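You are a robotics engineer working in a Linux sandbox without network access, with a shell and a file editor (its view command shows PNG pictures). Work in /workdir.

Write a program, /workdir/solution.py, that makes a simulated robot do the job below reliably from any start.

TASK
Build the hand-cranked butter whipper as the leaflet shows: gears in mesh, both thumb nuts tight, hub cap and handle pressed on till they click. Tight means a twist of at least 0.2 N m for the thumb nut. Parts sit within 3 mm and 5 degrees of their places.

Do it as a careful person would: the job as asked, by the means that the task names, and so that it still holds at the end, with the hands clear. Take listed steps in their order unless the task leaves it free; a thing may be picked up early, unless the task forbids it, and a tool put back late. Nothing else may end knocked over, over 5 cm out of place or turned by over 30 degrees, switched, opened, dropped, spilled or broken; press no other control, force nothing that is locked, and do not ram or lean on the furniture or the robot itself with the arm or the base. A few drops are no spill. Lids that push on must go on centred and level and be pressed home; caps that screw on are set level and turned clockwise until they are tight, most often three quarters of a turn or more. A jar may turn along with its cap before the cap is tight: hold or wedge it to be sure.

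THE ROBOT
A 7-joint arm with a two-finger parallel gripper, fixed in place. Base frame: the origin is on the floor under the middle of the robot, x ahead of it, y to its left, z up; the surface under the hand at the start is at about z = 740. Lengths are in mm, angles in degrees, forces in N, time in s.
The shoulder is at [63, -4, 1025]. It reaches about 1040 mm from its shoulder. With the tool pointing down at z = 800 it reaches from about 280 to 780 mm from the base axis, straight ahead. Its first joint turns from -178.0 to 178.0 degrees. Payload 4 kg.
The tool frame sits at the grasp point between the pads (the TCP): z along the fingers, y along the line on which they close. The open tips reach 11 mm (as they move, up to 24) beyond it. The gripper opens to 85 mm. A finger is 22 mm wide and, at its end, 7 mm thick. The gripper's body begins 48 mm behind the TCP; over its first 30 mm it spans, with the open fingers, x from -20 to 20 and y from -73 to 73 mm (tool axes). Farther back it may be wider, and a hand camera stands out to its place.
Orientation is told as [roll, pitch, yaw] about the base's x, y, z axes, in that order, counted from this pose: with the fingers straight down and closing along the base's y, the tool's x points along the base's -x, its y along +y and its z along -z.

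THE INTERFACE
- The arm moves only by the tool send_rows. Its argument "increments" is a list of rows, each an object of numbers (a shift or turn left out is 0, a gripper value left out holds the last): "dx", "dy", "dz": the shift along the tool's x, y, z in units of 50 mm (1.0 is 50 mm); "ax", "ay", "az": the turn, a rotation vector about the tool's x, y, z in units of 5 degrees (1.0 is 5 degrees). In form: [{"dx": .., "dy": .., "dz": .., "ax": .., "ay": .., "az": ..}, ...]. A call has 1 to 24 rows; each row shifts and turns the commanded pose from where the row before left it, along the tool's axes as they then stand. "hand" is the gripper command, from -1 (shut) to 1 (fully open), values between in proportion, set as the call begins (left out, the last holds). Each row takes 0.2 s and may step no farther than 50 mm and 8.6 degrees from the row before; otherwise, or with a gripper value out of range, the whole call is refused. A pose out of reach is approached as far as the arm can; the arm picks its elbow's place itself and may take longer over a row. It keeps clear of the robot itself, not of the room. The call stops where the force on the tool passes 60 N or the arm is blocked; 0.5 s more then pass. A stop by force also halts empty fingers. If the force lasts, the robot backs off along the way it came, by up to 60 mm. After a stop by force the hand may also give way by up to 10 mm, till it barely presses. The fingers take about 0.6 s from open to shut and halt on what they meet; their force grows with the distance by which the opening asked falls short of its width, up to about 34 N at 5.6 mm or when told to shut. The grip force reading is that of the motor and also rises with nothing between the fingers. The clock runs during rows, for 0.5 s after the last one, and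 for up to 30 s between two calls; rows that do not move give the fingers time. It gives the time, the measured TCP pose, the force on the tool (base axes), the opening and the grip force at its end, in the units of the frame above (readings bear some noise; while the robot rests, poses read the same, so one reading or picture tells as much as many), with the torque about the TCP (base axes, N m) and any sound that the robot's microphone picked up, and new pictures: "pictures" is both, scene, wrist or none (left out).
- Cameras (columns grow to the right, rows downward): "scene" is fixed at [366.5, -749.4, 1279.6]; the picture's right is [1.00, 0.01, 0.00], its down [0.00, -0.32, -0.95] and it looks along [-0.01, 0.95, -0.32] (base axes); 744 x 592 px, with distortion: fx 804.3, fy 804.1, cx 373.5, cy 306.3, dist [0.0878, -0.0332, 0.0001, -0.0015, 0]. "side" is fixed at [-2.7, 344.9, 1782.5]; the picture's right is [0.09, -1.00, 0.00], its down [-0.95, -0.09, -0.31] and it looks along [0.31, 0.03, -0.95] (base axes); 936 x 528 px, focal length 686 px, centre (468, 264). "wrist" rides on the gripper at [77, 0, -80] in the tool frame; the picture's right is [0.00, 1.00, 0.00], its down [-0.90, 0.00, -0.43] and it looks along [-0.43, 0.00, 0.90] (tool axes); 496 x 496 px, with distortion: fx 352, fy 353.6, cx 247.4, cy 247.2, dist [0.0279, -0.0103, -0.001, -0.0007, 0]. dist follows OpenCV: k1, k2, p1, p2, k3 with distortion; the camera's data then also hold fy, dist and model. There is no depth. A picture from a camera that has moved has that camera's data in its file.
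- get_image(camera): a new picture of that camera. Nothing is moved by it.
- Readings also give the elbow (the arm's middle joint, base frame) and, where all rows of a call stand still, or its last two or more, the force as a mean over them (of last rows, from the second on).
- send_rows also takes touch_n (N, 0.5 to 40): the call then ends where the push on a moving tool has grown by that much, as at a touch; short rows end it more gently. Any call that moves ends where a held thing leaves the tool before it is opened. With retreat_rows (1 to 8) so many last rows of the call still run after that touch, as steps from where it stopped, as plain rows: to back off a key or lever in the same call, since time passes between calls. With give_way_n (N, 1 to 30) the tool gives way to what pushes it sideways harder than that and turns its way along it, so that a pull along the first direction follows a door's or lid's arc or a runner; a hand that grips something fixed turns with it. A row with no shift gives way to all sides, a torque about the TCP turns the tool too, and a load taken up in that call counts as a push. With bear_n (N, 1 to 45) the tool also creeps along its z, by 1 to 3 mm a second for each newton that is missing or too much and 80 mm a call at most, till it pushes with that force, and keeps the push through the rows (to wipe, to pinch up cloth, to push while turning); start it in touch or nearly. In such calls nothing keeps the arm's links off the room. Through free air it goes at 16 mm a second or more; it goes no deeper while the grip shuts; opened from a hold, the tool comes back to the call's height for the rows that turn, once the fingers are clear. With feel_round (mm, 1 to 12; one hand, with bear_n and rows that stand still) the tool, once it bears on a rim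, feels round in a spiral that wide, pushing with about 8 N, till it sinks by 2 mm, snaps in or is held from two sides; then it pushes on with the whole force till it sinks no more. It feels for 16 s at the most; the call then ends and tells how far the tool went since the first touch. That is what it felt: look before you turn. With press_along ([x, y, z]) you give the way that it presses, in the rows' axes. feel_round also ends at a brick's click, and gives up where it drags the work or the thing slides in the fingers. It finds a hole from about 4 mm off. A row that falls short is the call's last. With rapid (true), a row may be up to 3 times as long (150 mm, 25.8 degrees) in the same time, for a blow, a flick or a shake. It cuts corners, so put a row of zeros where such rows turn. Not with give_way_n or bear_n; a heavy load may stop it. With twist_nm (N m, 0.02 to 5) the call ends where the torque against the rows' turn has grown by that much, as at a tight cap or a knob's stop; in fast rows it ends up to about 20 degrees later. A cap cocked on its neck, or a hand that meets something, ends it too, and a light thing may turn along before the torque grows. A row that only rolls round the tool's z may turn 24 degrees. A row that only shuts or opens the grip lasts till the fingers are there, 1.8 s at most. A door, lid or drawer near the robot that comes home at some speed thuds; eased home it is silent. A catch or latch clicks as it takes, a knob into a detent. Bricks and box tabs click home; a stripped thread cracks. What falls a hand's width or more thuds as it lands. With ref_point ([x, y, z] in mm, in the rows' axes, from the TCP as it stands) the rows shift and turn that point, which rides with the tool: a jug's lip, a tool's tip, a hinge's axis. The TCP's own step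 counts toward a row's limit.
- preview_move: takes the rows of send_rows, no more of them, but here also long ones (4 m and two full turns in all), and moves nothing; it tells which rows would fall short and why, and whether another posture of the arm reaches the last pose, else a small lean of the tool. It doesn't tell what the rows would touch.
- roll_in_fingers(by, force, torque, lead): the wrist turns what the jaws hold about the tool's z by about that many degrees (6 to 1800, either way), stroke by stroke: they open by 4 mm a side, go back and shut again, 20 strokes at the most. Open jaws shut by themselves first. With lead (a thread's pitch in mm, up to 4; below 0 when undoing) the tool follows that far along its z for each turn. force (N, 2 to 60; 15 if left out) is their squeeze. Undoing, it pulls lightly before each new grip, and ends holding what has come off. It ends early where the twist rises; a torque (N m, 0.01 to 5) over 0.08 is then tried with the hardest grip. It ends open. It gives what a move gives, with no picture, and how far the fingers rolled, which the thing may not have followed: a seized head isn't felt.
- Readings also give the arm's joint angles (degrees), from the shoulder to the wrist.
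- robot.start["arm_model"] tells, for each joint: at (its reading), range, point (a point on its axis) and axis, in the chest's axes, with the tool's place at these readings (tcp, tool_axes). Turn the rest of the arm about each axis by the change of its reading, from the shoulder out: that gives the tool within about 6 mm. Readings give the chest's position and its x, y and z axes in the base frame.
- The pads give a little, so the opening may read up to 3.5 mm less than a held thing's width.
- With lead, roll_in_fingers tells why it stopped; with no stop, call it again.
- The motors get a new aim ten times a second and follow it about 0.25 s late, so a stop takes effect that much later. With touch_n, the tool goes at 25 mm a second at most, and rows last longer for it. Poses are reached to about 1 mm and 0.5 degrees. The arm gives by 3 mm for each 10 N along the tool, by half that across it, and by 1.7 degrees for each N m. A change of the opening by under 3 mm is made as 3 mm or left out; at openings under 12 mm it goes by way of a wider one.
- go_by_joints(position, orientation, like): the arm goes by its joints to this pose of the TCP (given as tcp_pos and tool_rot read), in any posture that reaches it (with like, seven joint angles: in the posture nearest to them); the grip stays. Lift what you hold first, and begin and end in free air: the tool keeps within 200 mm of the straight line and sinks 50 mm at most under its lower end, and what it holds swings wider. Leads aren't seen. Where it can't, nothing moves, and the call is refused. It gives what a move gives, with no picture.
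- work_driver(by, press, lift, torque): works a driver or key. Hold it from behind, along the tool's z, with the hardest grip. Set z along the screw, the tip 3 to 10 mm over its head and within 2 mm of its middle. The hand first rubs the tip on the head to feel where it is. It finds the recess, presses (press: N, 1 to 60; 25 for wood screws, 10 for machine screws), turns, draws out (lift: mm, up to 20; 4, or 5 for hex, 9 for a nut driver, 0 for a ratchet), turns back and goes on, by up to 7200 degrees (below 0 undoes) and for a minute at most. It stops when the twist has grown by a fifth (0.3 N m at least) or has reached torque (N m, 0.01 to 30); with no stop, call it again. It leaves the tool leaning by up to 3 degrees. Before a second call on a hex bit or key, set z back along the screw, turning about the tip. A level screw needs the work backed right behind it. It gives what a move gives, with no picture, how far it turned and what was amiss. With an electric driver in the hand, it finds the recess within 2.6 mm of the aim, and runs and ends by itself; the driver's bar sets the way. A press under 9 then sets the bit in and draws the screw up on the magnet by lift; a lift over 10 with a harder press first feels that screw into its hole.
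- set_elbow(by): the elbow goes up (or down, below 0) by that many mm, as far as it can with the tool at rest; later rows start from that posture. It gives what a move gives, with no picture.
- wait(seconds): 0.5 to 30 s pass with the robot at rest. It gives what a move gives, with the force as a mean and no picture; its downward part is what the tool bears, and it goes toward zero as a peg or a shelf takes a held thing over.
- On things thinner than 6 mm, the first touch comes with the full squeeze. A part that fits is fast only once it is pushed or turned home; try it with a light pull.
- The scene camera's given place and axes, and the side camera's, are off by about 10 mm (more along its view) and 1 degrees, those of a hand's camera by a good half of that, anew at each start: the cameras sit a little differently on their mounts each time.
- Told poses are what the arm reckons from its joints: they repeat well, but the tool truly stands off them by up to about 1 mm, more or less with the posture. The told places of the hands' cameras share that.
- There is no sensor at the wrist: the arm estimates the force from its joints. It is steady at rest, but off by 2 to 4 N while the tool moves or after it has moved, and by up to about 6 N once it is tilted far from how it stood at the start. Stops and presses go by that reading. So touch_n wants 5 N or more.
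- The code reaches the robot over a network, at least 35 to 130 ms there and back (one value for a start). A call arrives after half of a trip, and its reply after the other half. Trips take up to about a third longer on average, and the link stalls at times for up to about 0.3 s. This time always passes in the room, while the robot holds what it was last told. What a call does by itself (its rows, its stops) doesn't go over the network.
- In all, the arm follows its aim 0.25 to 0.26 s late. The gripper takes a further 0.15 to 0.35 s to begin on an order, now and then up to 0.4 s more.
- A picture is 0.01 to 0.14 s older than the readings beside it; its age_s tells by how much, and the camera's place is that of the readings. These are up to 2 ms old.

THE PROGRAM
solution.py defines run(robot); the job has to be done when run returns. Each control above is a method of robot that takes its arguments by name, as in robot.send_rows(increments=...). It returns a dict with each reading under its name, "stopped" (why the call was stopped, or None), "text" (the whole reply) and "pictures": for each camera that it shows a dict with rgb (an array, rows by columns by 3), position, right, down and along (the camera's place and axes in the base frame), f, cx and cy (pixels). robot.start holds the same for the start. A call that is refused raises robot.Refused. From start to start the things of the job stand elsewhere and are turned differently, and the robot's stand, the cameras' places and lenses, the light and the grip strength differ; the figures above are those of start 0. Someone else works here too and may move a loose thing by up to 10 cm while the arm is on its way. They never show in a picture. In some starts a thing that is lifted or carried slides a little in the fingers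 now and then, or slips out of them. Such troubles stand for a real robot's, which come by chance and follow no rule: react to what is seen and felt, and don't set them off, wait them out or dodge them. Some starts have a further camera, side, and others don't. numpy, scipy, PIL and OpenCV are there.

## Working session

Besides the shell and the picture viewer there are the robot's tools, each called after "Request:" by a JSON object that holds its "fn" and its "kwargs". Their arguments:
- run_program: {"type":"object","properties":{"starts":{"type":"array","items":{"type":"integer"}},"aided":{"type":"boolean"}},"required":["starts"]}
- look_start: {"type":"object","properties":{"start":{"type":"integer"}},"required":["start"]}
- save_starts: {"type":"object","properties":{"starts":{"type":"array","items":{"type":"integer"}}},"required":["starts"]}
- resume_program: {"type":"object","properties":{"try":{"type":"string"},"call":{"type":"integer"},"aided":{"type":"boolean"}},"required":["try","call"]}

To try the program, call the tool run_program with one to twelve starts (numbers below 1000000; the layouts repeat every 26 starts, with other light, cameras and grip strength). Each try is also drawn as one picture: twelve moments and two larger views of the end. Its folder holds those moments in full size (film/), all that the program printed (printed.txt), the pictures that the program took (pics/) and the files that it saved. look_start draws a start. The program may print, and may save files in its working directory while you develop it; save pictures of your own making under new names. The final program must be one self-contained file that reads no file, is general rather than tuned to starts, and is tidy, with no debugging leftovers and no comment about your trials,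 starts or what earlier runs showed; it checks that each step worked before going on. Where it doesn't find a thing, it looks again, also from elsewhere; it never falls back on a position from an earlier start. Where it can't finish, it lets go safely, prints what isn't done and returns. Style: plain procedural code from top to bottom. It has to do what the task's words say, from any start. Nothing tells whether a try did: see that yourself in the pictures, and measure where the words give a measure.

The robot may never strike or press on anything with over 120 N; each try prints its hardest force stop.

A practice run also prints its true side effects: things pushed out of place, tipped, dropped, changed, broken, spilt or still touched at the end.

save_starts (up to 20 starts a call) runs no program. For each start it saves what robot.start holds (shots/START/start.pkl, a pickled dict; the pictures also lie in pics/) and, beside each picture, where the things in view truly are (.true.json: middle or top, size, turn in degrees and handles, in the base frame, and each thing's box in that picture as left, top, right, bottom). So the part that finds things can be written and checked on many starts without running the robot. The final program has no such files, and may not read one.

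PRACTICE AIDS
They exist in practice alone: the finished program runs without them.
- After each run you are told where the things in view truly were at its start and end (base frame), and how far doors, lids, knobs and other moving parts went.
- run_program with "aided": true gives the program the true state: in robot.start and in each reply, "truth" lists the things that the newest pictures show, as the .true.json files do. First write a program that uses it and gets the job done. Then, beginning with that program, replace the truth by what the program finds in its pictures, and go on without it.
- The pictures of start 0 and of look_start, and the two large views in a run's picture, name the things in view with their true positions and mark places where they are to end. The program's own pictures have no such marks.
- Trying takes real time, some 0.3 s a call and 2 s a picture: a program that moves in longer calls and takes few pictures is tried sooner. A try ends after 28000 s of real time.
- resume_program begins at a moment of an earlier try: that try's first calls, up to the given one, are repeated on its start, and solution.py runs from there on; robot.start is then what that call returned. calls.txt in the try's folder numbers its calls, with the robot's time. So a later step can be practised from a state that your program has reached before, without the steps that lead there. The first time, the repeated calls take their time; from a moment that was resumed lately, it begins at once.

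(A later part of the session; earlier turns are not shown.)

```bash
cd /workdir && wc -l src/*.py && ls dev tmp runs | head -120
```

```text
   93 src/10_geometry.py
  188 src/20_shapes.py
  189 src/30_vision.py
  226 src/40_finding.py
  121 src/50_motion.py
  114 src/60_planning.py
   84 src/70_survey.py
  144 src/80_taking.py
  292 src/85_setting.py
 1451 total
dev:
base0.py
build.sh
collect.py
ed.py
exp1.py
exp2.py
exp_core.py
lab.py
meas.py
ov.py
plot.py
resume.sh
show.py
sift_cal.py
tt.py
util.py
wrap.py
x_end.py
x_reach.py
x_survey.py
x_track.py

runs:
003_start20
004_start0
005_start0
006_start0
007_start22
008_start35
008_start38
008_start50
009_start26
009_start27
009_start28
009_start29
009_start30
009_start31
009_start32
009_start33
009_start34
009_start36
009_start37
009_start39
010_start27
010_start30
010_start31
010_start33
010_start34
010_start36
010_start37
010_start40
010_start41
011_start0
012_start0
013_start0
014_start0
015_start0
016_start0
017_start0
018_start0
019_start0
020_start0
021_start0
022_start0
023_start42
023_start43
023_start44
023_start45
024_start0
025_start0
026_start0
027_start0
028_start0
029_start0
030_start63
030_start64
030_start73
030_start74
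030_start76
030_start77

tmp:
P0.pkl
a.jpg
a.png
b.png
c.png
cand0.pkl
cand9.pkl
d.png
l1.py
m_scene_0.jpg
m_scene_1.jpg
m_scene_2.jpg
m_side_0.jpg
m_side_1.jpg
m_wrist_0.jpg
m_wrist_1.jpg
map26.png
map27.png
map28.png
map29.png
map30.png
map31.png
map32.png
map33.png
map34.png
map35.png
map36.png
map37.png
map38.png
map39.png
map40.png
map41.png
map42.png
map43.png
map44.png
map45.png
map50.png
```

```bash
cd /workdir && cat src/10_geometry.py src/20_shapes.py
```

```text
"""Builds the hand-cranked butter whipper in the order of its leaflet.

Poses are 4 x 4 matrices in mm and degrees. A part's frame lies in the middle of its underside, z up. Parts are found
by fitting the edges of their known shapes to the wrist camera's pictures, which is calibrated anew on every run.
"""
from contextlib import suppress
from types import SimpleNamespace

import cv2
import numpy as np
from numpy.linalg import inv, norm
from scipy.spatial import cKDTree
from scipy.spatial.transform import Rotation

TABLE = 740.0
SHOULDER = np.array([60.0, 0.0, 1025.0])
UPPER_ARM, FOREARM, HAND_LENGTH = 420.8, 314.3, 310.0
DOWN = np.diag([-1.0, 1.0, -1.0, 1.0])  # the tool pointing down at yaw 0

S = SimpleNamespace()  # all that the program knows about the robot and the table


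class Trouble(Exception):
    """A step did not go as planned."""


# ---------------------------------------------------------------- poses

def turn(x=0.0, y=0.0, z=0.0):
    pose = np.eye(4)
    pose[:3, :3] = cv2.Rodrigues(np.radians([x, y, z]))[0]
    return pose


def at(x=0.0, y=0.0, z=0.0, yaw=0.0):
    pose = turn(z=yaw)
    pose[:3, 3] = x, y, z
    return pose


def nudge(change):
    """The pose of three shifts and a rotation vector."""
    return at(*change[:3]) @ turn(*change[3:6])


def rotvec(pose):
    return Rotation.from_matrix(pose[:3, :3]).as_rotvec(degrees=True)


def apply(pose, points):
    return points @ pose[:3, :3].T + pose[:3, 3]


def unit(vectors):
    return vectors / np.maximum(norm(vectors, axis=-1, keepdims=True), 1e-9)


def wrap(angle, period=360.0):
    return (angle + period / 2) % period - period / 2


def yaw_of(pose):
    return np.degrees(np.arctan2(pose[1, 0], pose[0, 0]))


def tilt_of(pose):
    return np.degrees(np.arccos(np.clip(pose[2, 2], -1, 1)))


def apart(a, b):
    return norm(a[:2, 3] - b[:2, 3])


def azimuth(pose):
    return np.degrees(np.arctan2(pose[1, 3] - SHOULDER[1], pose[0, 3] - SHOULDER[0]))


def radius(pose):
    return norm(pose[:2, 3] - SHOULDER[:2])


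def polar(angle, distance, z):
    """The frame at that azimuth and distance from the shoulder, with its x pointing outwards."""
    return at(*SHOULDER[:2], z, angle) @ at(distance)


def raised(pose, height):
    return at(z=height) @ pose


def spun(pose, angle, pivot):
    """The pose, turned about the vertical through the pivot's origin."""
    return at(*pivot[:3, 3], angle) @ at(*-pivot[:3, 3]) @ pose


# ---------------------------------------------------------------- shapes of the parts

def ring(radii, angles, x=0.0, y=0.0):
    return np.column_stack([x + radii * np.cos(np.radians(angles)), y + radii * np.sin(np.radians(angles))])


def circle(r, x=0.0, y=0.0):
    return ring(r, np.arange(0, 360, 5.0), x, y)


def hexagon(flats):
    return ring(flats / np.sqrt(3), np.arange(30, 390, 60.0))


def hull(*outlines):
    return cv2.convexHull(np.vstack(outlines).astype(np.float32))[:, 0].astype(float)


def teeth(count, root, tip):
    radii = np.array([root, (root + tip) / 2, tip, tip, (root + tip) / 2, root])
    sides = np.array([-1.55, -1.3, -0.65, 0.65, 1.3, 1.55])
    return np.vstack([ring(radii, k * 360 / count + np.degrees(sides / radii)) for k in range(count)])


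def lid_outline():
    ear = ring(13.0, np.arange(-90, 91, 10.0), 68)
    half = np.vstack([ear, ring(52.0, np.linspace(14.5, 165.5, 60))])
    return np.vstack([half, -half])


def along(points):
    """Points about 1 mm apart on a polyline, and its direction at each."""
    lengths = np.r_[0, np.cumsum(norm(np.diff(points, axis=0), axis=1))]
    count = max(1, round(lengths[-1]))
    where = (np.arange(count) + 0.5) * lengths[-1] / count
    spots = [np.column_stack([np.interp(where + d, lengths, c) for c in points.T]) for d in (0, -0.3, 0.3)]
    return spots[0], unit(spots[2] - spots[1])


def loop(outline, z, weight=1.0, side=1):
    """Edge rows (point, direction, way out of the solid, weight) of a level anticlockwise outline."""
    points, ways = along(np.column_stack([np.vstack([outline, outline[:1]]), np.full(len(outline) + 1, z)]))
    outs = side * np.cross(ways, [0, 0, 1]) + [0, 0, 1]
    return np.column_stack([points, ways, outs, np.full(len(points), weight)])


def piece(edges=(), flanks=(), slabs=()):
    return SimpleNamespace(edges=list(edges), flanks=list(flanks), slabs=list(slabs))


def plate(outline, z0, z1, foot=0.4):
    return piece([loop(outline, z1)] + [loop(outline, z0, foot)] * (foot > 0), slabs=[(outline, z0, z1, 1)])


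def hole(outline, z0, z1):
    return piece([loop(outline, z1, side=-1)], slabs=[(outline, z0, z1, 0)])


def lathe(profile, rims, x=0.0, y=0.0):
    """A turned solid with the profile [(r, z), ...]; rims gives the weights of the profile's sharp corners."""
    points, ways = along(np.array(profile, float))
    points, ways = points[ways[:, 1] > 0.2], ways[ways[:, 1] > 0.2]
    flanks = [[x, y, z, 0, 0, 1, r, dr / dz] for (r, z), (dr, dz) in zip(points, ways)]
    edges = [loop(circle(profile[k][0], x, y), profile[k][1], weight) for k, weight in rims.items()]
    return piece(edges, [np.array(flanks)], [(circle(r, x, y), z - 0.5, z + 0.5, 1) for r, z in points])


def wire(corners, r):
    points, ways = along(corners)
    return piece(flanks=[np.column_stack([points, ways, np.full(len(points), r), np.zeros(len(points))])])


def shape(*pieces):
    """Joins pieces into sharp edges, round flanks and a grid of solid millimetre cubes."""
    edges = np.vstack([e for p in pieces for e in p.edges])
    flanks = np.vstack([np.zeros((0, 8))] + [f for p in pieces for f in p.flanks])
    slabs = [s for p in pieces for s in p.slabs]
    corners = np.vstack([s[0] for s in slabs])
    low = np.floor(np.r_[corners.min(0), min(s[1] for s in slabs)]) - 2
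    high = np.ceil(np.r_[corners.max(0), max(s[2] for s in slabs)]) + 2
    solid = np.zeros((high - low).astype(int), bool)
    for outline, z0, z1, filled in slabs:
        fine = np.zeros((solid.shape[0] * 5, solid.shape[1] * 5), np.uint8)
        cv2.fillPoly(fine, [np.int32(np.round((outline - low[:2])[:, ::-1] * 5 - 0.5))], 1)
        solid[fine[2::5, 2::5] > 0, int(z0 - low[2] + 0.5):int(z1 - low[2] + 0.5)] = filled
    skin = solid & ~(np.roll(solid, -1, 2) & np.roll(solid, 1, 2) & np.roll(solid, 1, 0) & np.roll(solid, -1, 0)
                     & np.roll(solid, 1, 1) & np.roll(solid, -1, 1))
    wires = flanks[flanks[:, 6] < 2, :3]
    return SimpleNamespace(edges=edges, flanks=flanks, solid=solid, low=low,
                           skin=np.vstack([np.argwhere(skin) + low + 0.5, wires]))


def board(width, length, lean):
    """A sheet that stands on the x axis and leans back towards +y."""
    edges = loop(np.array([[-1, 0], [1, 0], [1, 2], [-1, 2]]) * [width / 2, length / 2], 0)
    skin = np.dstack(np.meshgrid(np.arange(-width / 2, width / 2, 3), np.arange(0, length, 3), 0.0)).reshape(-1, 3)
    slope = turn(x=90 - lean)
    edges[:, :9] = apply(slope, edges[:, :9].reshape(-1, 3)).reshape(-1, 9)
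    return SimpleNamespace(edges=edges, flanks=np.zeros((0, 8)), solid=None, skin=apply(slope, skin))


POST_X = 68.0
RED_X = 23.25
BLUE_XY = (5.0, 35.6)
CRANK_LENGTH = 49.5


def post(x):
    return lathe([(7, 14), (7, 84.3), (3.9, 84.3), (3.9, 132.5), (2.9, 134)], {1: 1, 3: 0.3, 4: 0.7}, x)


def beater_loop(angle, r, top):
    corners = [[7, 0, 2.7], [r - 4, 0, 2.7], [r, 0, 6.7], [r, 0, top - 4], [r - 4, 0, top], [5, 0, top + 4.7]]
    return wire(apply(turn(z=angle), np.array(corners, float)), 1.1)


SHAPES = {
    'base': shape(plate(hull(*[circle(23, x, y) for x in (-64.7, 64.7) for y in (-32.8, 32.8)]), 1, 13.3),
                  plate(circle(51.2), 13, 18.7, 0), hole(circle(46.7), 14, 18.7), post(-POST_X), post(POST_X)),
    'bowl': shape(lathe([(46, 0), (46, 70)], {0: 0.3, 1: 1}), hole(circle(43.6), 3, 70),
                  lathe([(3.7, 3), (3.7, 21.5), (2.3, 23)], {2: 0.3})),
    'beater': shape(lathe([(7, 0), (7, 20), (5.1, 22), (5.1, 69.5)], {3: 0.3}), plate(hexagon(7.8), 69.5, 78, 0),
                    plate(hexagon(5.2), 78, 80, 0), *[beater_loop(a, 36, 40.2) for a in (60, 180, 300)],
                    *[beater_loop(a, 27, 29.3) for a in (0, 120, 240)]),
    'lid': shape(plate(lid_outline(), 0, 6), hole(circle(5.6), 0, 6), hole(circle(4.4, -POST_X), 0, 6),
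                 hole(circle(4.4, POST_X), 0, 6),
                 lathe([(7, 6), (7, 19), (3.9, 19), (3.9, 38), (2.3, 40)], {0: 0.3, 1: 0.5, 4: 0.5}, RED_X),
                 lathe([(3.9, 6), (3.9, 29), (2.3, 31)], {0: 0.3, 2: 0.5}, *BLUE_XY)),
    'pinion': shape(plate(teeth(12, 9.3, 13.7), 0, 10), hole(hexagon(8.4), 0, 10)),
    'blue gear': shape(plate(teeth(24, 21.1, 25.5), 0, 10), plate(teeth(12, 9.3, 13.7), 10, 23, 0),
                       hole(circle(4.1), 0, 23)),
    'red gear': shape(plate(teeth(28, 25.1, 29.5), 0, 10), lathe([(9, 10), (9, 35)], {1: 0.5}),
                      plate(hexagon(13), 35, 45, 0), lathe([(3.7, 45), (3.7, 53), (2.7, 54)], {2: 0.5})),
    'sleeve': shape(lathe([(8.5, 0), (8.5, 26)], {0: 0.7, 1: 1}), hole(circle(4.3), 0, 25.3)),
    'bar': shape(plate(hull(circle(14, -POST_X), circle(14, POST_X)), 0, 6), hole(circle(9.5, RED_X), 0, 6),
                 hole(circle(4.3, -POST_X), 0, 6), hole(circle(4.3, POST_X), 0, 6)),
    'nut': shape(lathe([(13.4, 0), (13.4, 13)], {0: 0.5, 1: 1}), hole(circle(4.3), 0, 13)),
    'crank': shape(plate(hull(circle(13), circle(9, CRANK_LENGTH)), 0, 10), hole(hexagon(13.3), 0, 10),
                   lathe([(3.9, 10), (3.9, 24.5), (2.7, 26)], {0: 0.3, 2: 0.5}, CRANK_LENGTH)),
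    'cap': shape(lathe([(10, 0), (10, 10.7), (8.5, 12.3), (5, 13)], {0: 0.7, 1: 1})),
    'handle': shape(lathe([(9, 0), (9, 7.7), (13, 16.3), (13, 28.8), (8, 33.5), (5, 35)], {0: 1, 2: 0.3, 3: 0.3})),
    'leaflet': board(402, 308, 31),
    # From afar a gear's teeth blur into a circle. Its hexagon tells which tooth is which.
    'pinion blur': shape(plate(circle(12), 0, 10), hole(circle(4.4), 0, 10)),
    'blue gear blur': shape(plate(circle(24), 0, 10), plate(circle(11.5), 10, 23, 0), hole(circle(4.1), 0, 23)),
    'red gear blur': shape(plate(circle(28), 0, 10), lathe([(9, 10), (9, 35)], {1: 0.5})),
    'pinion hexagon': shape(hole(hexagon(8.4), 9, 10)),
    'red gear hexagon': shape(plate(hexagon(13), 35, 45, 0.7)),
}

# The bounds of each material's tone (brightness, redness, yellowness) against the table's.
STEEL = (-0.9, -0.08, -0.15), (0.7, 0.16, 0.33)
BRASS = (-1.3, 0.0, 0.22), (0.7, 0.55, 2.2)
BLACK = (-2.2, -0.12, -0.2), (-0.35, 0.17, 0.22)
GREEN = (-0.8, -0.7, -0.35), (0.1, -0.2, 0.1)
CREAM = (-0.25, -0.05, 0.08), (0.8, 0.2, 0.55)
BLUE = (-1.4, -0.55, -1.1), (0.1, -0.03, -0.2)
RED = (-1.3, 0.5, 0.25), (0.2, 1.5, 1.2)
WOOD = (-0.9, 0.22, 0.3), (0.1, 0.52, 0.85)
PAPER = (-0.25, -0.05, 0.0), (0.7, 0.12, 0.2)

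LYING = at(z=13) @ turn(y=90) @ at(z=-17.5)
ON_REST = at(z=12)


def kind(tones, period, stances=(at(),), turns=(0,), teeth=0):
    """period: the turn after which it looks the same (0 if round); turns: those after which it looks much the same."""
    return SimpleNamespace(tones=np.array(tones), period=period, stances=stances, turns=turns, teeth=teeth)


KINDS = {
    'base': kind(GREEN, 180),
    'bowl': kind(STEEL, 0),
    'beater': kind(STEEL, 120, turns=(0, 60)),
    'lid': kind(CREAM, 360, (at(), ON_REST), (0, 180)),
    'pinion': kind(BRASS, 60, turns=np.arange(0, 30, 7.5), teeth=12),
    'blue gear': kind(BLUE, 30, turns=np.arange(0, 30, 3.75), teeth=24),
    'red gear': kind(RED, 180, turns=np.arange(0, 12, 3.2), teeth=28),
    'sleeve': kind(BLACK, 0),
    'bar': kind(STEEL, 360, (at(), ON_REST), (0, 180)),
    'nut': kind(BRASS, 0),
    'crank': kind(STEEL, 360, (at(-22),)),
    'cap': kind(BLACK, 0),
    'handle': kind(WOOD, 0, (LYING, at()), (0, 40, 140, 180, 220, 320)),
    'leaflet': kind(PAPER, 360, (at(z=2),)),
}
```

```bash
cd /workdir && cat src/30_vision.py src/40_finding.py
```

```text
# ---------------------------------------------------------------- fitting shapes to pictures

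def tool_of(reply):
    pose = np.eye(4)
    pose[:3, :3] = Rotation.from_euler('xyz', reply['tool_rot'], degrees=True).as_matrix()
    return at(*reply['tcp_pos']) @ pose @ DOWN


def view_of(reply, camera='wrist'):
    """A picture freed of distortion, with the told poses of the camera and the tool."""
    shot = reply['pictures'][camera]
    lens = np.array([[shot['f'], 0, shot['cx']], [0, shot.get('fy', shot['f']), shot['cy']], [0, 0, 1]])
    rgb = cv2.undistort(np.asarray(shot['rgb'], np.float32), lens, np.array(shot.get('dist', np.zeros(5)), float))
    told = at(*shot['position'])
    u, _, v = np.linalg.svd(np.column_stack([shot['right'], shot['down'], shot['along']]))
    told[:3, :3] = u @ v
    return SimpleNamespace(rgb=cv2.GaussianBlur(rgb, (0, 0), 0.6), lens=lens, told=told, tool=tool_of(reply),
                           gap=reply['finger_gap'])


def camera_of(view):
    return view.told @ S.mount


def project(view, points):
    """Pixels of points given in the camera's frame."""
    return points[..., :2] / np.maximum(points[..., 2:], 1.0) * view.lens.diagonal()[:2] + view.lens[:2, 2]


def fingertip(gap):
    """How far the fingertips reach beyond the TCP."""
    return np.sqrt(57.49 ** 2 - (gap / 2 - 5.7) ** 2) - 33


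def finger_boxes(gap):
    """Boxes (low and high corner, tool frame) round the finger on the +y side."""
    y, z = gap / 2, fingertip(gap)
    return np.array([[[-11, y, z - 38], [10, y + 7, z]], [[-8, y + 6, z - 45], [8, y + 13, z - 10]],
                     [[-14, y + 2, z - 60], [13, y + 22, z - 37]], [[-20, y + 2, -90], [20, y + 40, z - 54]],
                     [[-20, -1, -90], [20, 40, -48]]])


def behind_fingers(view, points, margin=1.0):
    """Which of the points (base frame) the fingers hide from the camera."""
    to_tool = inv(view.tool)
    eye = apply(to_tool, camera_of(view)[:3, 3])
    rays = apply(to_tool, points) - eye + 1e-6
    hidden = np.zeros(len(points), bool)
    for box in finger_boxes(view.gap) + [[-margin] * 3, [margin] * 3]:
        for side in (1, -1):
            ends = (box[:, None] * [1, side, 1] - eye) / rays
            enter, leave = ends.min(0).max(1), ends.max(0).min(1)
            hidden |= (enter < leave) & (enter < 1)
    return hidden


def behind_solid(form, points, eye):
    """Which of the points the solid hides from the eye, all in the solid's frame."""
    ways = unit(eye - points) + 1e-6
    ends = (np.array([form.low, form.low + form.solid.shape])[:, None] - points) / ways
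    enter, leave = np.maximum(ends.min(0).max(1), 0.5), ends.max(0).min(1)
    hidden = enter < leave
    if hidden.any():
        steps = enter[hidden, None] + np.arange(0, (leave - enter)[hidden].max(), 1.3)
        cells = points[hidden, None] + steps[..., None] * ways[hidden, None] - form.low
        cells = np.clip(cells.astype(int), 0, np.array(form.solid.shape) - 1)
        hidden[hidden] = form.solid[cells[..., 0], cells[..., 1], cells[..., 2]].any(1)
    return hidden


def contour(form, eye):
    """The shape's edge rows, with the outlines that its round flanks show to the eye."""
    centres, axes, radii, slopes = form.flanks[:, :3], form.flanks[:, 3:6], form.flanks[:, 6:7], form.flanks[:, 7:]
    height = ((eye - centres) * axes).sum(1, keepdims=True)
    across = eye - centres - height * axes
    cos = (radii + slopes * height) / np.maximum(norm(across, axis=1, keepdims=True), 1e-6)
    rows = [form.edges]
    for side in (1, -1):
        outs = cos * unit(across) + side * np.sqrt(np.maximum(1 - cos ** 2, 0)) * np.cross(axes, unit(across))
        row = np.column_stack([centres + radii * outs, unit(axes + slopes * outs), outs, np.full(len(cos), 0.7)])
        rows.append(row[np.abs(cos[:, 0]) < 0.97])
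    return np.vstack(rows)


def visible_edges(view, form, pose, others=()):
    """The edge rows of a shape that the view shows; others are (shape, pose) of things that may hide them."""
    camera = camera_of(view)
    eye = apply(inv(pose), camera[:3, 3])
    rows = contour(form, eye)
    rows = rows[::max(1, int(norm(eye) / 150), len(rows) // 700)]
    local = apply(inv(camera) @ pose, rows[:, :3])
    pixels = project(view, local)
    rows = rows[(local[:, 2] > 20) & (pixels > 8).all(1) & (pixels < np.array(view.rgb.shape[1::-1]) - 9).all(1)]
    if form.solid is None:
        return rows
    rows = rows[~behind_solid(form, rows[:, :3] + 0.9 * rows[:, 6:9], eye)]
    rows = rows[~behind_fingers(view, apply(pose, rows[:, :3]))]
    for other, place in others:
        starts = apply(inv(place) @ pose, rows[:, :3] + 0.9 * rows[:, 6:9])
        rows = rows[~behind_solid(other, starts, apply(inv(place), camera[:3, 3]))]
    return rows


def nearest_edges(view, pixels, normals, span):
    """For each pixel, the distance along its normal to the likeliest edge, and that edge's strength (0 to 1)."""
    offsets = np.arange(-span - 1.5, span + 1.6, 0.5)
    line = pixels[:, None] + offsets[:, None] * normals[:, None]
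    sideways = (normals[:, ::-1] * [1, -1])[:, None]
    colour = sum(cv2.remap(view.rgb, np.float32(line + k * sideways), None, cv2.INTER_LINEAR,
                           borderMode=cv2.BORDER_REPLICATE) for k in (-1, 0, 1)) / 3
    slope = norm(colour[:, 2:] - colour[:, :-2], axis=2)
    before, middle, after = slope[:, :-2], slope[:, 1:-1], slope[:, 2:]
    strength = np.tanh(np.maximum(middle - 2.5, 0) / (colour[:, 2:-2].mean(2) + 30) / 0.1)
    strength *= (middle >= before) & (middle > after)
    offsets = offsets[2:-2] + 0.25 * (after - before) / np.maximum(2 * middle - before - after, 1e-6)
    merit = strength * middle ** 0.25 * np.exp(-0.5 * (offsets / (0.8 * span)) ** 2)
    best = np.arange(len(pixels)), merit.argmax(1)
    return np.clip(offsets[best], -span - 1, span + 1), strength[best]


def match_edges(view, rows, seen_as, span):
    """Compares edge rows, posed in the camera's frame by seen_as, with the picture."""
    pixels = project(view, apply(seen_as, rows[:, :3]))
    ways = project(view, apply(seen_as, rows[:, :3] + 0.5 * rows[:, 3:6])) - pixels
    normals = unit(ways)[:, ::-1] * [1, -1]
    lengths = norm(ways, axis=1)
    offsets, strength = nearest_edges(view, pixels, normals, span)
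    return pixels, normals, offsets, strength, rows[:, 9] * np.minimum(lengths / np.median(lengths), 1)


def adjust(sights, seen_as, spreads, spans):
    """Finds the values for which edges lie best on their pictures, kept near zero by their spreads.

    sights(values) lists (view, edge rows); seen_as(values) lists their poses in the camera's frame. Returns the
    values and the share of the edges that the pictures bear out.
    """
    spreads = np.array(spreads, float)
    values, free, share = np.zeros(len(spreads)), np.flatnonzero(spreads), 0.0
    for step, span in enumerate(spans):
        if step % 3 == 0:
            edges = sights(values)
        moved = [seen_as(values + 0.01 * np.eye(len(values))[k]) for k in free]
        slopes, gaps, weights, fulls = [], [], [], []
        for k, ((view, rows), pose) in enumerate(zip(edges, seen_as(values))):
            if len(rows) > 3:
                pixels, normals, offsets, strength, weight = match_edges(view, rows, pose, span)
                shifted = np.array([project(view, apply(m[k], rows[:, :3])) for m in moved]).reshape(-1, len(rows), 2)
                slopes.append(((shifted - pixels) * normals).sum(2).T / 0.01)
                gaps.append(offsets)
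                weights.append(weight * strength)
                fulls.append(weight)
        if not gaps:
            return values, 0.0
        slopes, gaps, weights, fulls = [np.concatenate(a) for a in (slopes, gaps, weights, fulls)]
        change, scale, prior = np.zeros(len(free)), 0.25 + 0.25 * span, spreads[free] ** -2.0
        for _ in range(4):
            trust = weights / (1 + ((gaps - slopes @ change) / scale) ** 2) / (2.5 * scale) ** 2
            change = np.linalg.solve(slopes.T * trust @ slopes + np.diag(prior),
                                     slopes.T * trust @ gaps - prior * values[free])
        values[free] += change
        share = weights @ np.exp(-0.5 * ((gaps - slopes @ change) / 0.8) ** 2) / max(fulls.sum(), 15)
    return values, share


FINE = (3, 2, 2, 1.5, 1.5)
COARSE = (7, 5, 4) + FINE


def fit(name, pose, views, spreads, others=(), spans=FINE, pivot=None):
    """Refines a part's pose; spreads tell how far it may shift and turn in the pivot's frame (upright at its origin)."""
    pivot = at(*pose[:3, 3]) if pivot is None else pivot
    rest = inv(pivot) @ pose
    if name in KINDS and not KINDS[name].period and tilt_of(pose) < 45:
        spreads = [*spreads[:5], 0]
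    eyes = [inv(camera_of(view)) @ pivot for view in views]
    values, share = adjust(lambda v: [(w, visible_edges(w, SHAPES[name], pivot @ nudge(v) @ rest, others)) for w in views],
                           lambda v: [eye @ nudge(v) @ rest for eye in eyes], spreads, spans)
    return pivot @ nudge(values) @ rest, share


def best_of(fits):
    return max(fits, key=lambda fitted: fitted[1])


def agreement(name, pose, views, others=()):
    """The share of a part's edges that the views bear out, with the part at that pose."""
    return fit(name, pose, views, [0.01, 0.01, 0, 0, 0, 0], others, (2,))[1]


# ---------------------------------------------------------------- finding things on the table

MAP_CORNER, MAP_SIZE, CELL = np.array([-250.0, -440.0]), (640, 736), 2.0
LEVELS = np.array([0, 3, 6, 10, 13, 18, 23, 26, 30, 35, 40, 45, 52, 60, 70, 80, 90, 100, 110])


def from_above(view, image, z):
    """Redraws an image of the view as a map of the level z."""
    to_camera = inv(camera_of(view)) @ at(*MAP_CORNER, z)
    warp = view.lens @ (to_camera[:3, [0, 1, 3]] * [CELL, CELL, 1])
    return cv2.warpPerspective(np.float32(image), warp, MAP_SIZE, flags=cv2.INTER_LINEAR | cv2.WARP_INVERSE_MAP)


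def map_cells():
    return np.dstack(np.meshgrid(np.arange(MAP_SIZE[0]), np.arange(MAP_SIZE[1]))) * CELL + MAP_CORNER


def clear_pixels(view):
    """1 where the fingers and the picture's border leave the view free."""
    height, width = view.rgb.shape[:2]
    pixels = np.dstack(np.meshgrid(np.arange(1.5, width, 4), np.arange(1.5, height, 4), 1.0))
    points = apply(camera_of(view), 300 * pixels.reshape(-1, 3) @ inv(view.lens).T)
    clear = np.uint8(~behind_fingers(view, points, 4 if S.calibrated else 9)).reshape(pixels.shape[:2])
    clear = cv2.erode(clear, np.ones((5, 5)), borderValue=0)
    return np.float32(cv2.resize(clear, (width, height), interpolation=cv2.INTER_NEAREST))


def tone(rgb):
    """Brightness, redness and yellowness on a log scale."""
    return np.log(np.float32(rgb) + 4) @ np.float32([[1 / 3, 1, 0.5], [1 / 3, -1, 0.5], [1 / 3, 0, -1]])


def spot_base(views):
    """A rough pose of the base, the largest green patch on the table, or None."""
    green, seen = 0, 0
    for view in views:
        clear = clear_pixels(view)
        green += from_above(view, clear * (tone(view.rgb)[..., 1] < -0.22), TABLE + 13)
        seen += from_above(view, clear, TABLE + 13)
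    patches = cv2.morphologyEx(np.uint8(green > 0.3 * seen + 0.3), cv2.MORPH_OPEN, np.ones((5, 5)))
    outlines = cv2.findContours(patches, cv2.RETR_EXTERNAL, cv2.CHAIN_APPROX_NONE)[0]
    outline = max(outlines, key=cv2.contourArea, default=None)
    if outline is None or cv2.contourArea(outline) * CELL ** 2 < 12000:
        return None
    middle, (width, length), angle = cv2.minAreaRect(outline)
    return at(*np.array(middle) * CELL + MAP_CORNER, TABLE, angle + 90 * (length > width))


def fit_mount(views, base):
    """Corrects the camera's mount from views of the base. Returns the base's pose and the worst view's share."""
    for spreads, spans in (([6, 6, 6, 0.6, 0.6, 0.6, 8, 8, 0, 4], (16, 12, 10, 8, 6, 5)),
                           ([3, 3, 3, 0.4, 0.4, 0.4, 3, 3, 0, 2], COARSE)):
        def placed(v):
            return base @ at(*v[6:])

        values, _ = adjust(lambda v: [(w, visible_edges(w, SHAPES['base'], placed(v))) for w in views],
                           lambda v: [inv(camera_of(w) @ nudge(v)) @ placed(v) for w in views], spreads, spans)
        S.mount, base = S.mount @ nudge(values), placed(values)
    return base, min(agreement('base', base, [view]) for view in views)


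def tones_at(view, points):
    pixels = np.int32(project(view, apply(inv(camera_of(view)), points)) + 0.5)
    shown = (pixels > 4).all(1) & (pixels < np.array(view.rgb.shape[1::-1]) - 5).all(1)
    shown &= ~behind_fingers(view, points, 3)
    return tone(view.rgb[pixels[shown, 1], pixels[shown, 0]])


def table_tone(views, base):
    """The table's tone: that of most of the surface round the base."""
    spots = np.column_stack([ring(np.linspace(110, 200, 400), np.arange(400) * 137.5), np.zeros(400)])
    return np.median(np.vstack([tones_at(view, apply(base, spots)) for view in views]), axis=0)


def has_tone(name, tones):
    low, high = KINDS[name].tones + S.table_tone
    return ((tones > low) & (tones < high)).all(-1)


def coloured_like(name, pose, views):
    """Whether the visible skin of a thing at that pose has the thing's colour, and the leaflet its print."""
    form = SHAPES[name]
    points, tones = form.skin[::len(form.skin) // 300 + 1], []
    for view in views:
        eye = apply(inv(pose), camera_of(view)[:3, 3])
        shown = points if form.solid is None else points[~behind_solid(form, points + 1.2 * unit(eye - points), eye)]
        tones.append(tones_at(view, apply(pose, shown)))
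    tones = np.vstack(tones)
    if len(tones) < 20 or name == 'leaflet' and np.median(np.abs(np.diff(tones[:, 0]))) < 0.05:
        return False
    return has_tone(name, tones).mean() > 0.35


def layers_of(view):
    """For each pixel: its edge (a vector at twice the gradient's angle), that it counts, and whether it is bare table."""
    light = np.log(view.rgb + 20)
    right, down = camera_of(view)[0, :2] + 1j * camera_of(view)[1, :2]
    edge = ((cv2.Sobel(light, -1, 1, 0) * right + cv2.Sobel(light, -1, 0, 1) * down) ** 2).sum(2) / 64
    edge = edge / (np.abs(edge) + 0.06 ** 2)
    off = tone(cv2.GaussianBlur(view.rgb, (0, 0), 1.2)) - S.table_tone
    bare = (np.abs(off[..., 0] + 0.1) < 0.65) & (np.abs(off[..., 1]) < 0.15) & (np.abs(off[..., 2]) < 0.27)
    bare = cv2.morphologyEx(np.uint8(bare), cv2.MORPH_OPEN, np.ones((7, 7)))
    return np.float32(np.dstack([edge.real, edge.imag, np.ones_like(bare), bare]) * view.clear[..., None])


def level_maps(views):
    """Maps of each level: the edges on which the views agree, how many see it, and how many see bare table behind."""
    for view in views:
        view.clear = clear_pixels(view)
    layers = [cv2.GaussianBlur(layers_of(view), (0, 0), 0.9) for view in views]
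    maps = SimpleNamespace(edges=[], seen=[], bare=[])
    for z in LEVELS:
        total = sum(from_above(view, layer, TABLE + z) for view, layer in zip(views, layers))
        maps.edges.append(total[..., :2] / np.maximum(total[..., 2:3], 1.3))
        maps.seen.append(total[..., 2])
        maps.bare.append(total[..., 3])
    maps.tones = sum(from_above(view, tone(view.rgb) * view.clear[..., None], TABLE + LEVELS[3]) for view in views)
    maps.tones /= np.maximum(maps.seen[3], 0.01)[..., None]
    return maps


def candidates(name, stance, maps, count):
    """The poses at which a part, lying as in stance, agrees best with the maps' edges and tones, with scores."""
    form = SHAPES.get(name + ' blur', SHAPES[name])
    eye = apply(inv(stance), np.array([0, 0, 3000.0]))
    rows = contour(form, eye)
    if form.solid is not None:
        rows = rows[~behind_solid(form, rows[:, :3] + 0.9 * rows[:, 6:9], eye)]
    points, ways = apply(stance, rows[:, :3]), rows[:, 3:6] @ stance[:2, :3].T
    keep = np.flatnonzero((points[:, 2] < LEVELS[-1]) & (norm(ways, axis=1) > 0.4))
    keep = keep[np.linspace(0, len(keep) - 1, 70).astype(int)]
    spots, levels = points[keep, :2] @ [1, 1j], np.abs(points[keep, 2:] - LEVELS).argmin(1)
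    normals = -(unit(ways[keep]) @ [1, 1j]) ** 2 * rows[keep, 9] / rows[keep, 9].sum()
    size = np.abs(spots).max()
    coarse = 1 if size < 40 else 2 if size < 120 else 4
    cell, pad = CELL * coarse, int(size / CELL / coarse) + 2
    width, height = MAP_SIZE[0] // coarse, MAP_SIZE[1] // coarse
    edges = {(k, c): np.pad(cv2.resize(maps.edges[k][..., c], (width, height), interpolation=cv2.INTER_AREA), pad)
             for k in set(levels) for c in (0, 1)}
    best, best_yaw = np.zeros((2, height, width), np.float32)
    period = 360 if tilt_of(stance) > 45 else 0 if KINDS[name].teeth else KINDS[name].period
    for yaw in np.arange(0, period or 1, np.degrees(cell / size)):
        spin, score = np.exp(1j * np.radians(yaw)), np.zeros_like(best)
        for spot, level, normal in zip(spots * spin / cell + pad + pad * 1j, levels, normals * spin ** 2):
            window = np.s_[round(spot.imag):round(spot.imag) + height, round(spot.real):round(spot.real) + width]
            cv2.scaleAdd(edges[level, 0][window], normal.real, score, score)
            cv2.scaleAdd(edges[level, 1][window], normal.imag, score, score)
        best_yaw[score > best] = yaw
        best = np.maximum(best, score)
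    if size < 40 and name != 'beater':
        toned = np.float32(has_tone(name, maps.tones))
        best += cv2.GaussianBlur(toned, (0, 0), size / cell / 2) - cv2.GaussianBlur(toned, (0, 0), size / cell * 1.5)
    poses = []
    for _ in range(count):
        _, score, _, (u, v) = cv2.minMaxLoc(best)
        x, y = (np.array([u, v]) + 0.5) * cell + MAP_CORNER - CELL / 2
        poses.append((at(x, y, TABLE, best_yaw[v, u]) @ stance, score))
        cv2.circle(best, (u, v), int(max(14, size / 2) / cell), 0, -1)
    return poses


def settle(name, pose, views, reach=4, others=()):
    """Fits a loose part that lies within about reach mm of the pose, trying the turns at which it looks alike."""
    may_lean = len(KINDS[name].stances) > 1 and KINDS[name].period
    spreads = [reach, reach, 3, 3, 3, 4] if may_lean else [reach, reach, 0.4, 0, 0, 4]
    scale = max(view.lens[0, 0] / norm((camera_of(view) - pose)[:3, 3]) for view in views)
    spans = np.geomspace(max(4, reach * scale), 2.5, 4)
    if KINDS[name].teeth:
        pose, spans = fit(name + ' blur', pose, views, spreads, others, spans)[0], (3, 2.5, 2)
    options = [spun(pose, a, pose @ at(z=17.5)) for a in KINDS[name].turns]
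    pose = best_of(fit(name, option, views, spreads, others, spans) for option in options)[0]
    if name + ' hexagon' in SHAPES:
        teeth = KINDS[name].teeth
        pose = max([pose @ turn(z=360 * k / teeth) for k in range(teeth // np.gcd(teeth, 6))],
                   key=lambda option: agreement(name + ' hexagon', option, views, others))
    return fit(name, pose, views, spreads, others)


def footprint(name, pose, margin=0):
    """The map's cells under a thing."""
    spots = (apply(pose, SHAPES[name].skin[::7])[:, :2] - MAP_CORNER) / CELL
    cells = np.zeros(MAP_SIZE[::-1], np.uint8)
    cv2.fillConvexPoly(cells, np.int32(hull(spots) + 0.5), 1)
    return cv2.dilate(cells, np.ones((1 + 2 * int(margin / CELL),) * 2)) > 0


def find_things(names, views, maps):
    """Adds the things of these names that the views show to S.things, and returns the names that are left."""
    offers, names = [], list(names)
    for name in sorted(set(names)):
        for stance in KINDS[name].stances:
            for pose, score in candidates(name, stance, maps, 4 if name in ('base', 'lid', 'bar', 'leaflet') else 10):
                showing = [view for view in views if len(tones_at(view, apply(pose, SHAPES[name].skin[::200])))]
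                if showing and coloured_like(name, pose, showing):
                    pose, share = settle(name, pose, showing)
                    if share > 0.33:
                        merit = score - 1 - apart(pose, S.base.pose) / 2000 if name == 'leaflet' else share
                        offers.append((merit, name, pose))
    for _, name, pose in sorted(offers, key=lambda offer: -offer[0]):
        cells = footprint(name, pose)
        taken = [footprint(thing.name, thing.pose) for thing in S.things]
        if name in names and all((cells & other).sum() < 0.4 * min(cells.sum(), other.sum()) for other in taken):
            names.remove(name)
            S.things.append(SimpleNamespace(name=name, pose=pose, built=False, lost=False))
    return names


def map_the_rest(maps):
    """Notes where the table is free, and fills whatever else stands on it with points, as far as the views bound it."""
    bare = cv2.morphologyEx(np.uint8(maps.bare[0] > 0.7 * maps.seen[0] + 0.7), cv2.MORPH_OPEN, np.ones((13, 13)))
    table = max(cv2.findContours(bare, cv2.RETR_EXTERNAL, cv2.CHAIN_APPROX_NONE)[0], key=cv2.contourArea)
    table = cv2.erode(cv2.fillConvexPoly(np.zeros_like(bare), cv2.convexHull(table), 1), np.ones((9, 9)))
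    standing = (table > 0) & (maps.seen[0] > 1.5) & (maps.bare[0] < 0.6)
    for thing in S.things:
        standing &= ~footprint(thing.name, thing.pose, 10)
    standing = cv2.dilate(cv2.morphologyEx(np.uint8(standing), cv2.MORPH_OPEN, np.ones((6, 6))), np.ones((9, 9))) > 0
    cells, points = map_cells(), [[0, 0, 0]]
    for z, bare in zip(LEVELS, maps.bare):
        spots = cells[::2, ::2][(standing & (bare < 0.6))[::2, ::2]]
        points.append(np.column_stack([spots, np.full(len(spots), TABLE + z)]))
    S.foreign, S.free_table = cKDTree(np.vstack(points)), (table > 0) & (maps.seen[0] > 1.5) & ~standing
    for thing in S.things:
        if thing.name in ('lid', 'bar'):  # they leave a rest behind
            S.free_table &= ~footprint(thing.name, thing.pose, 20)
```

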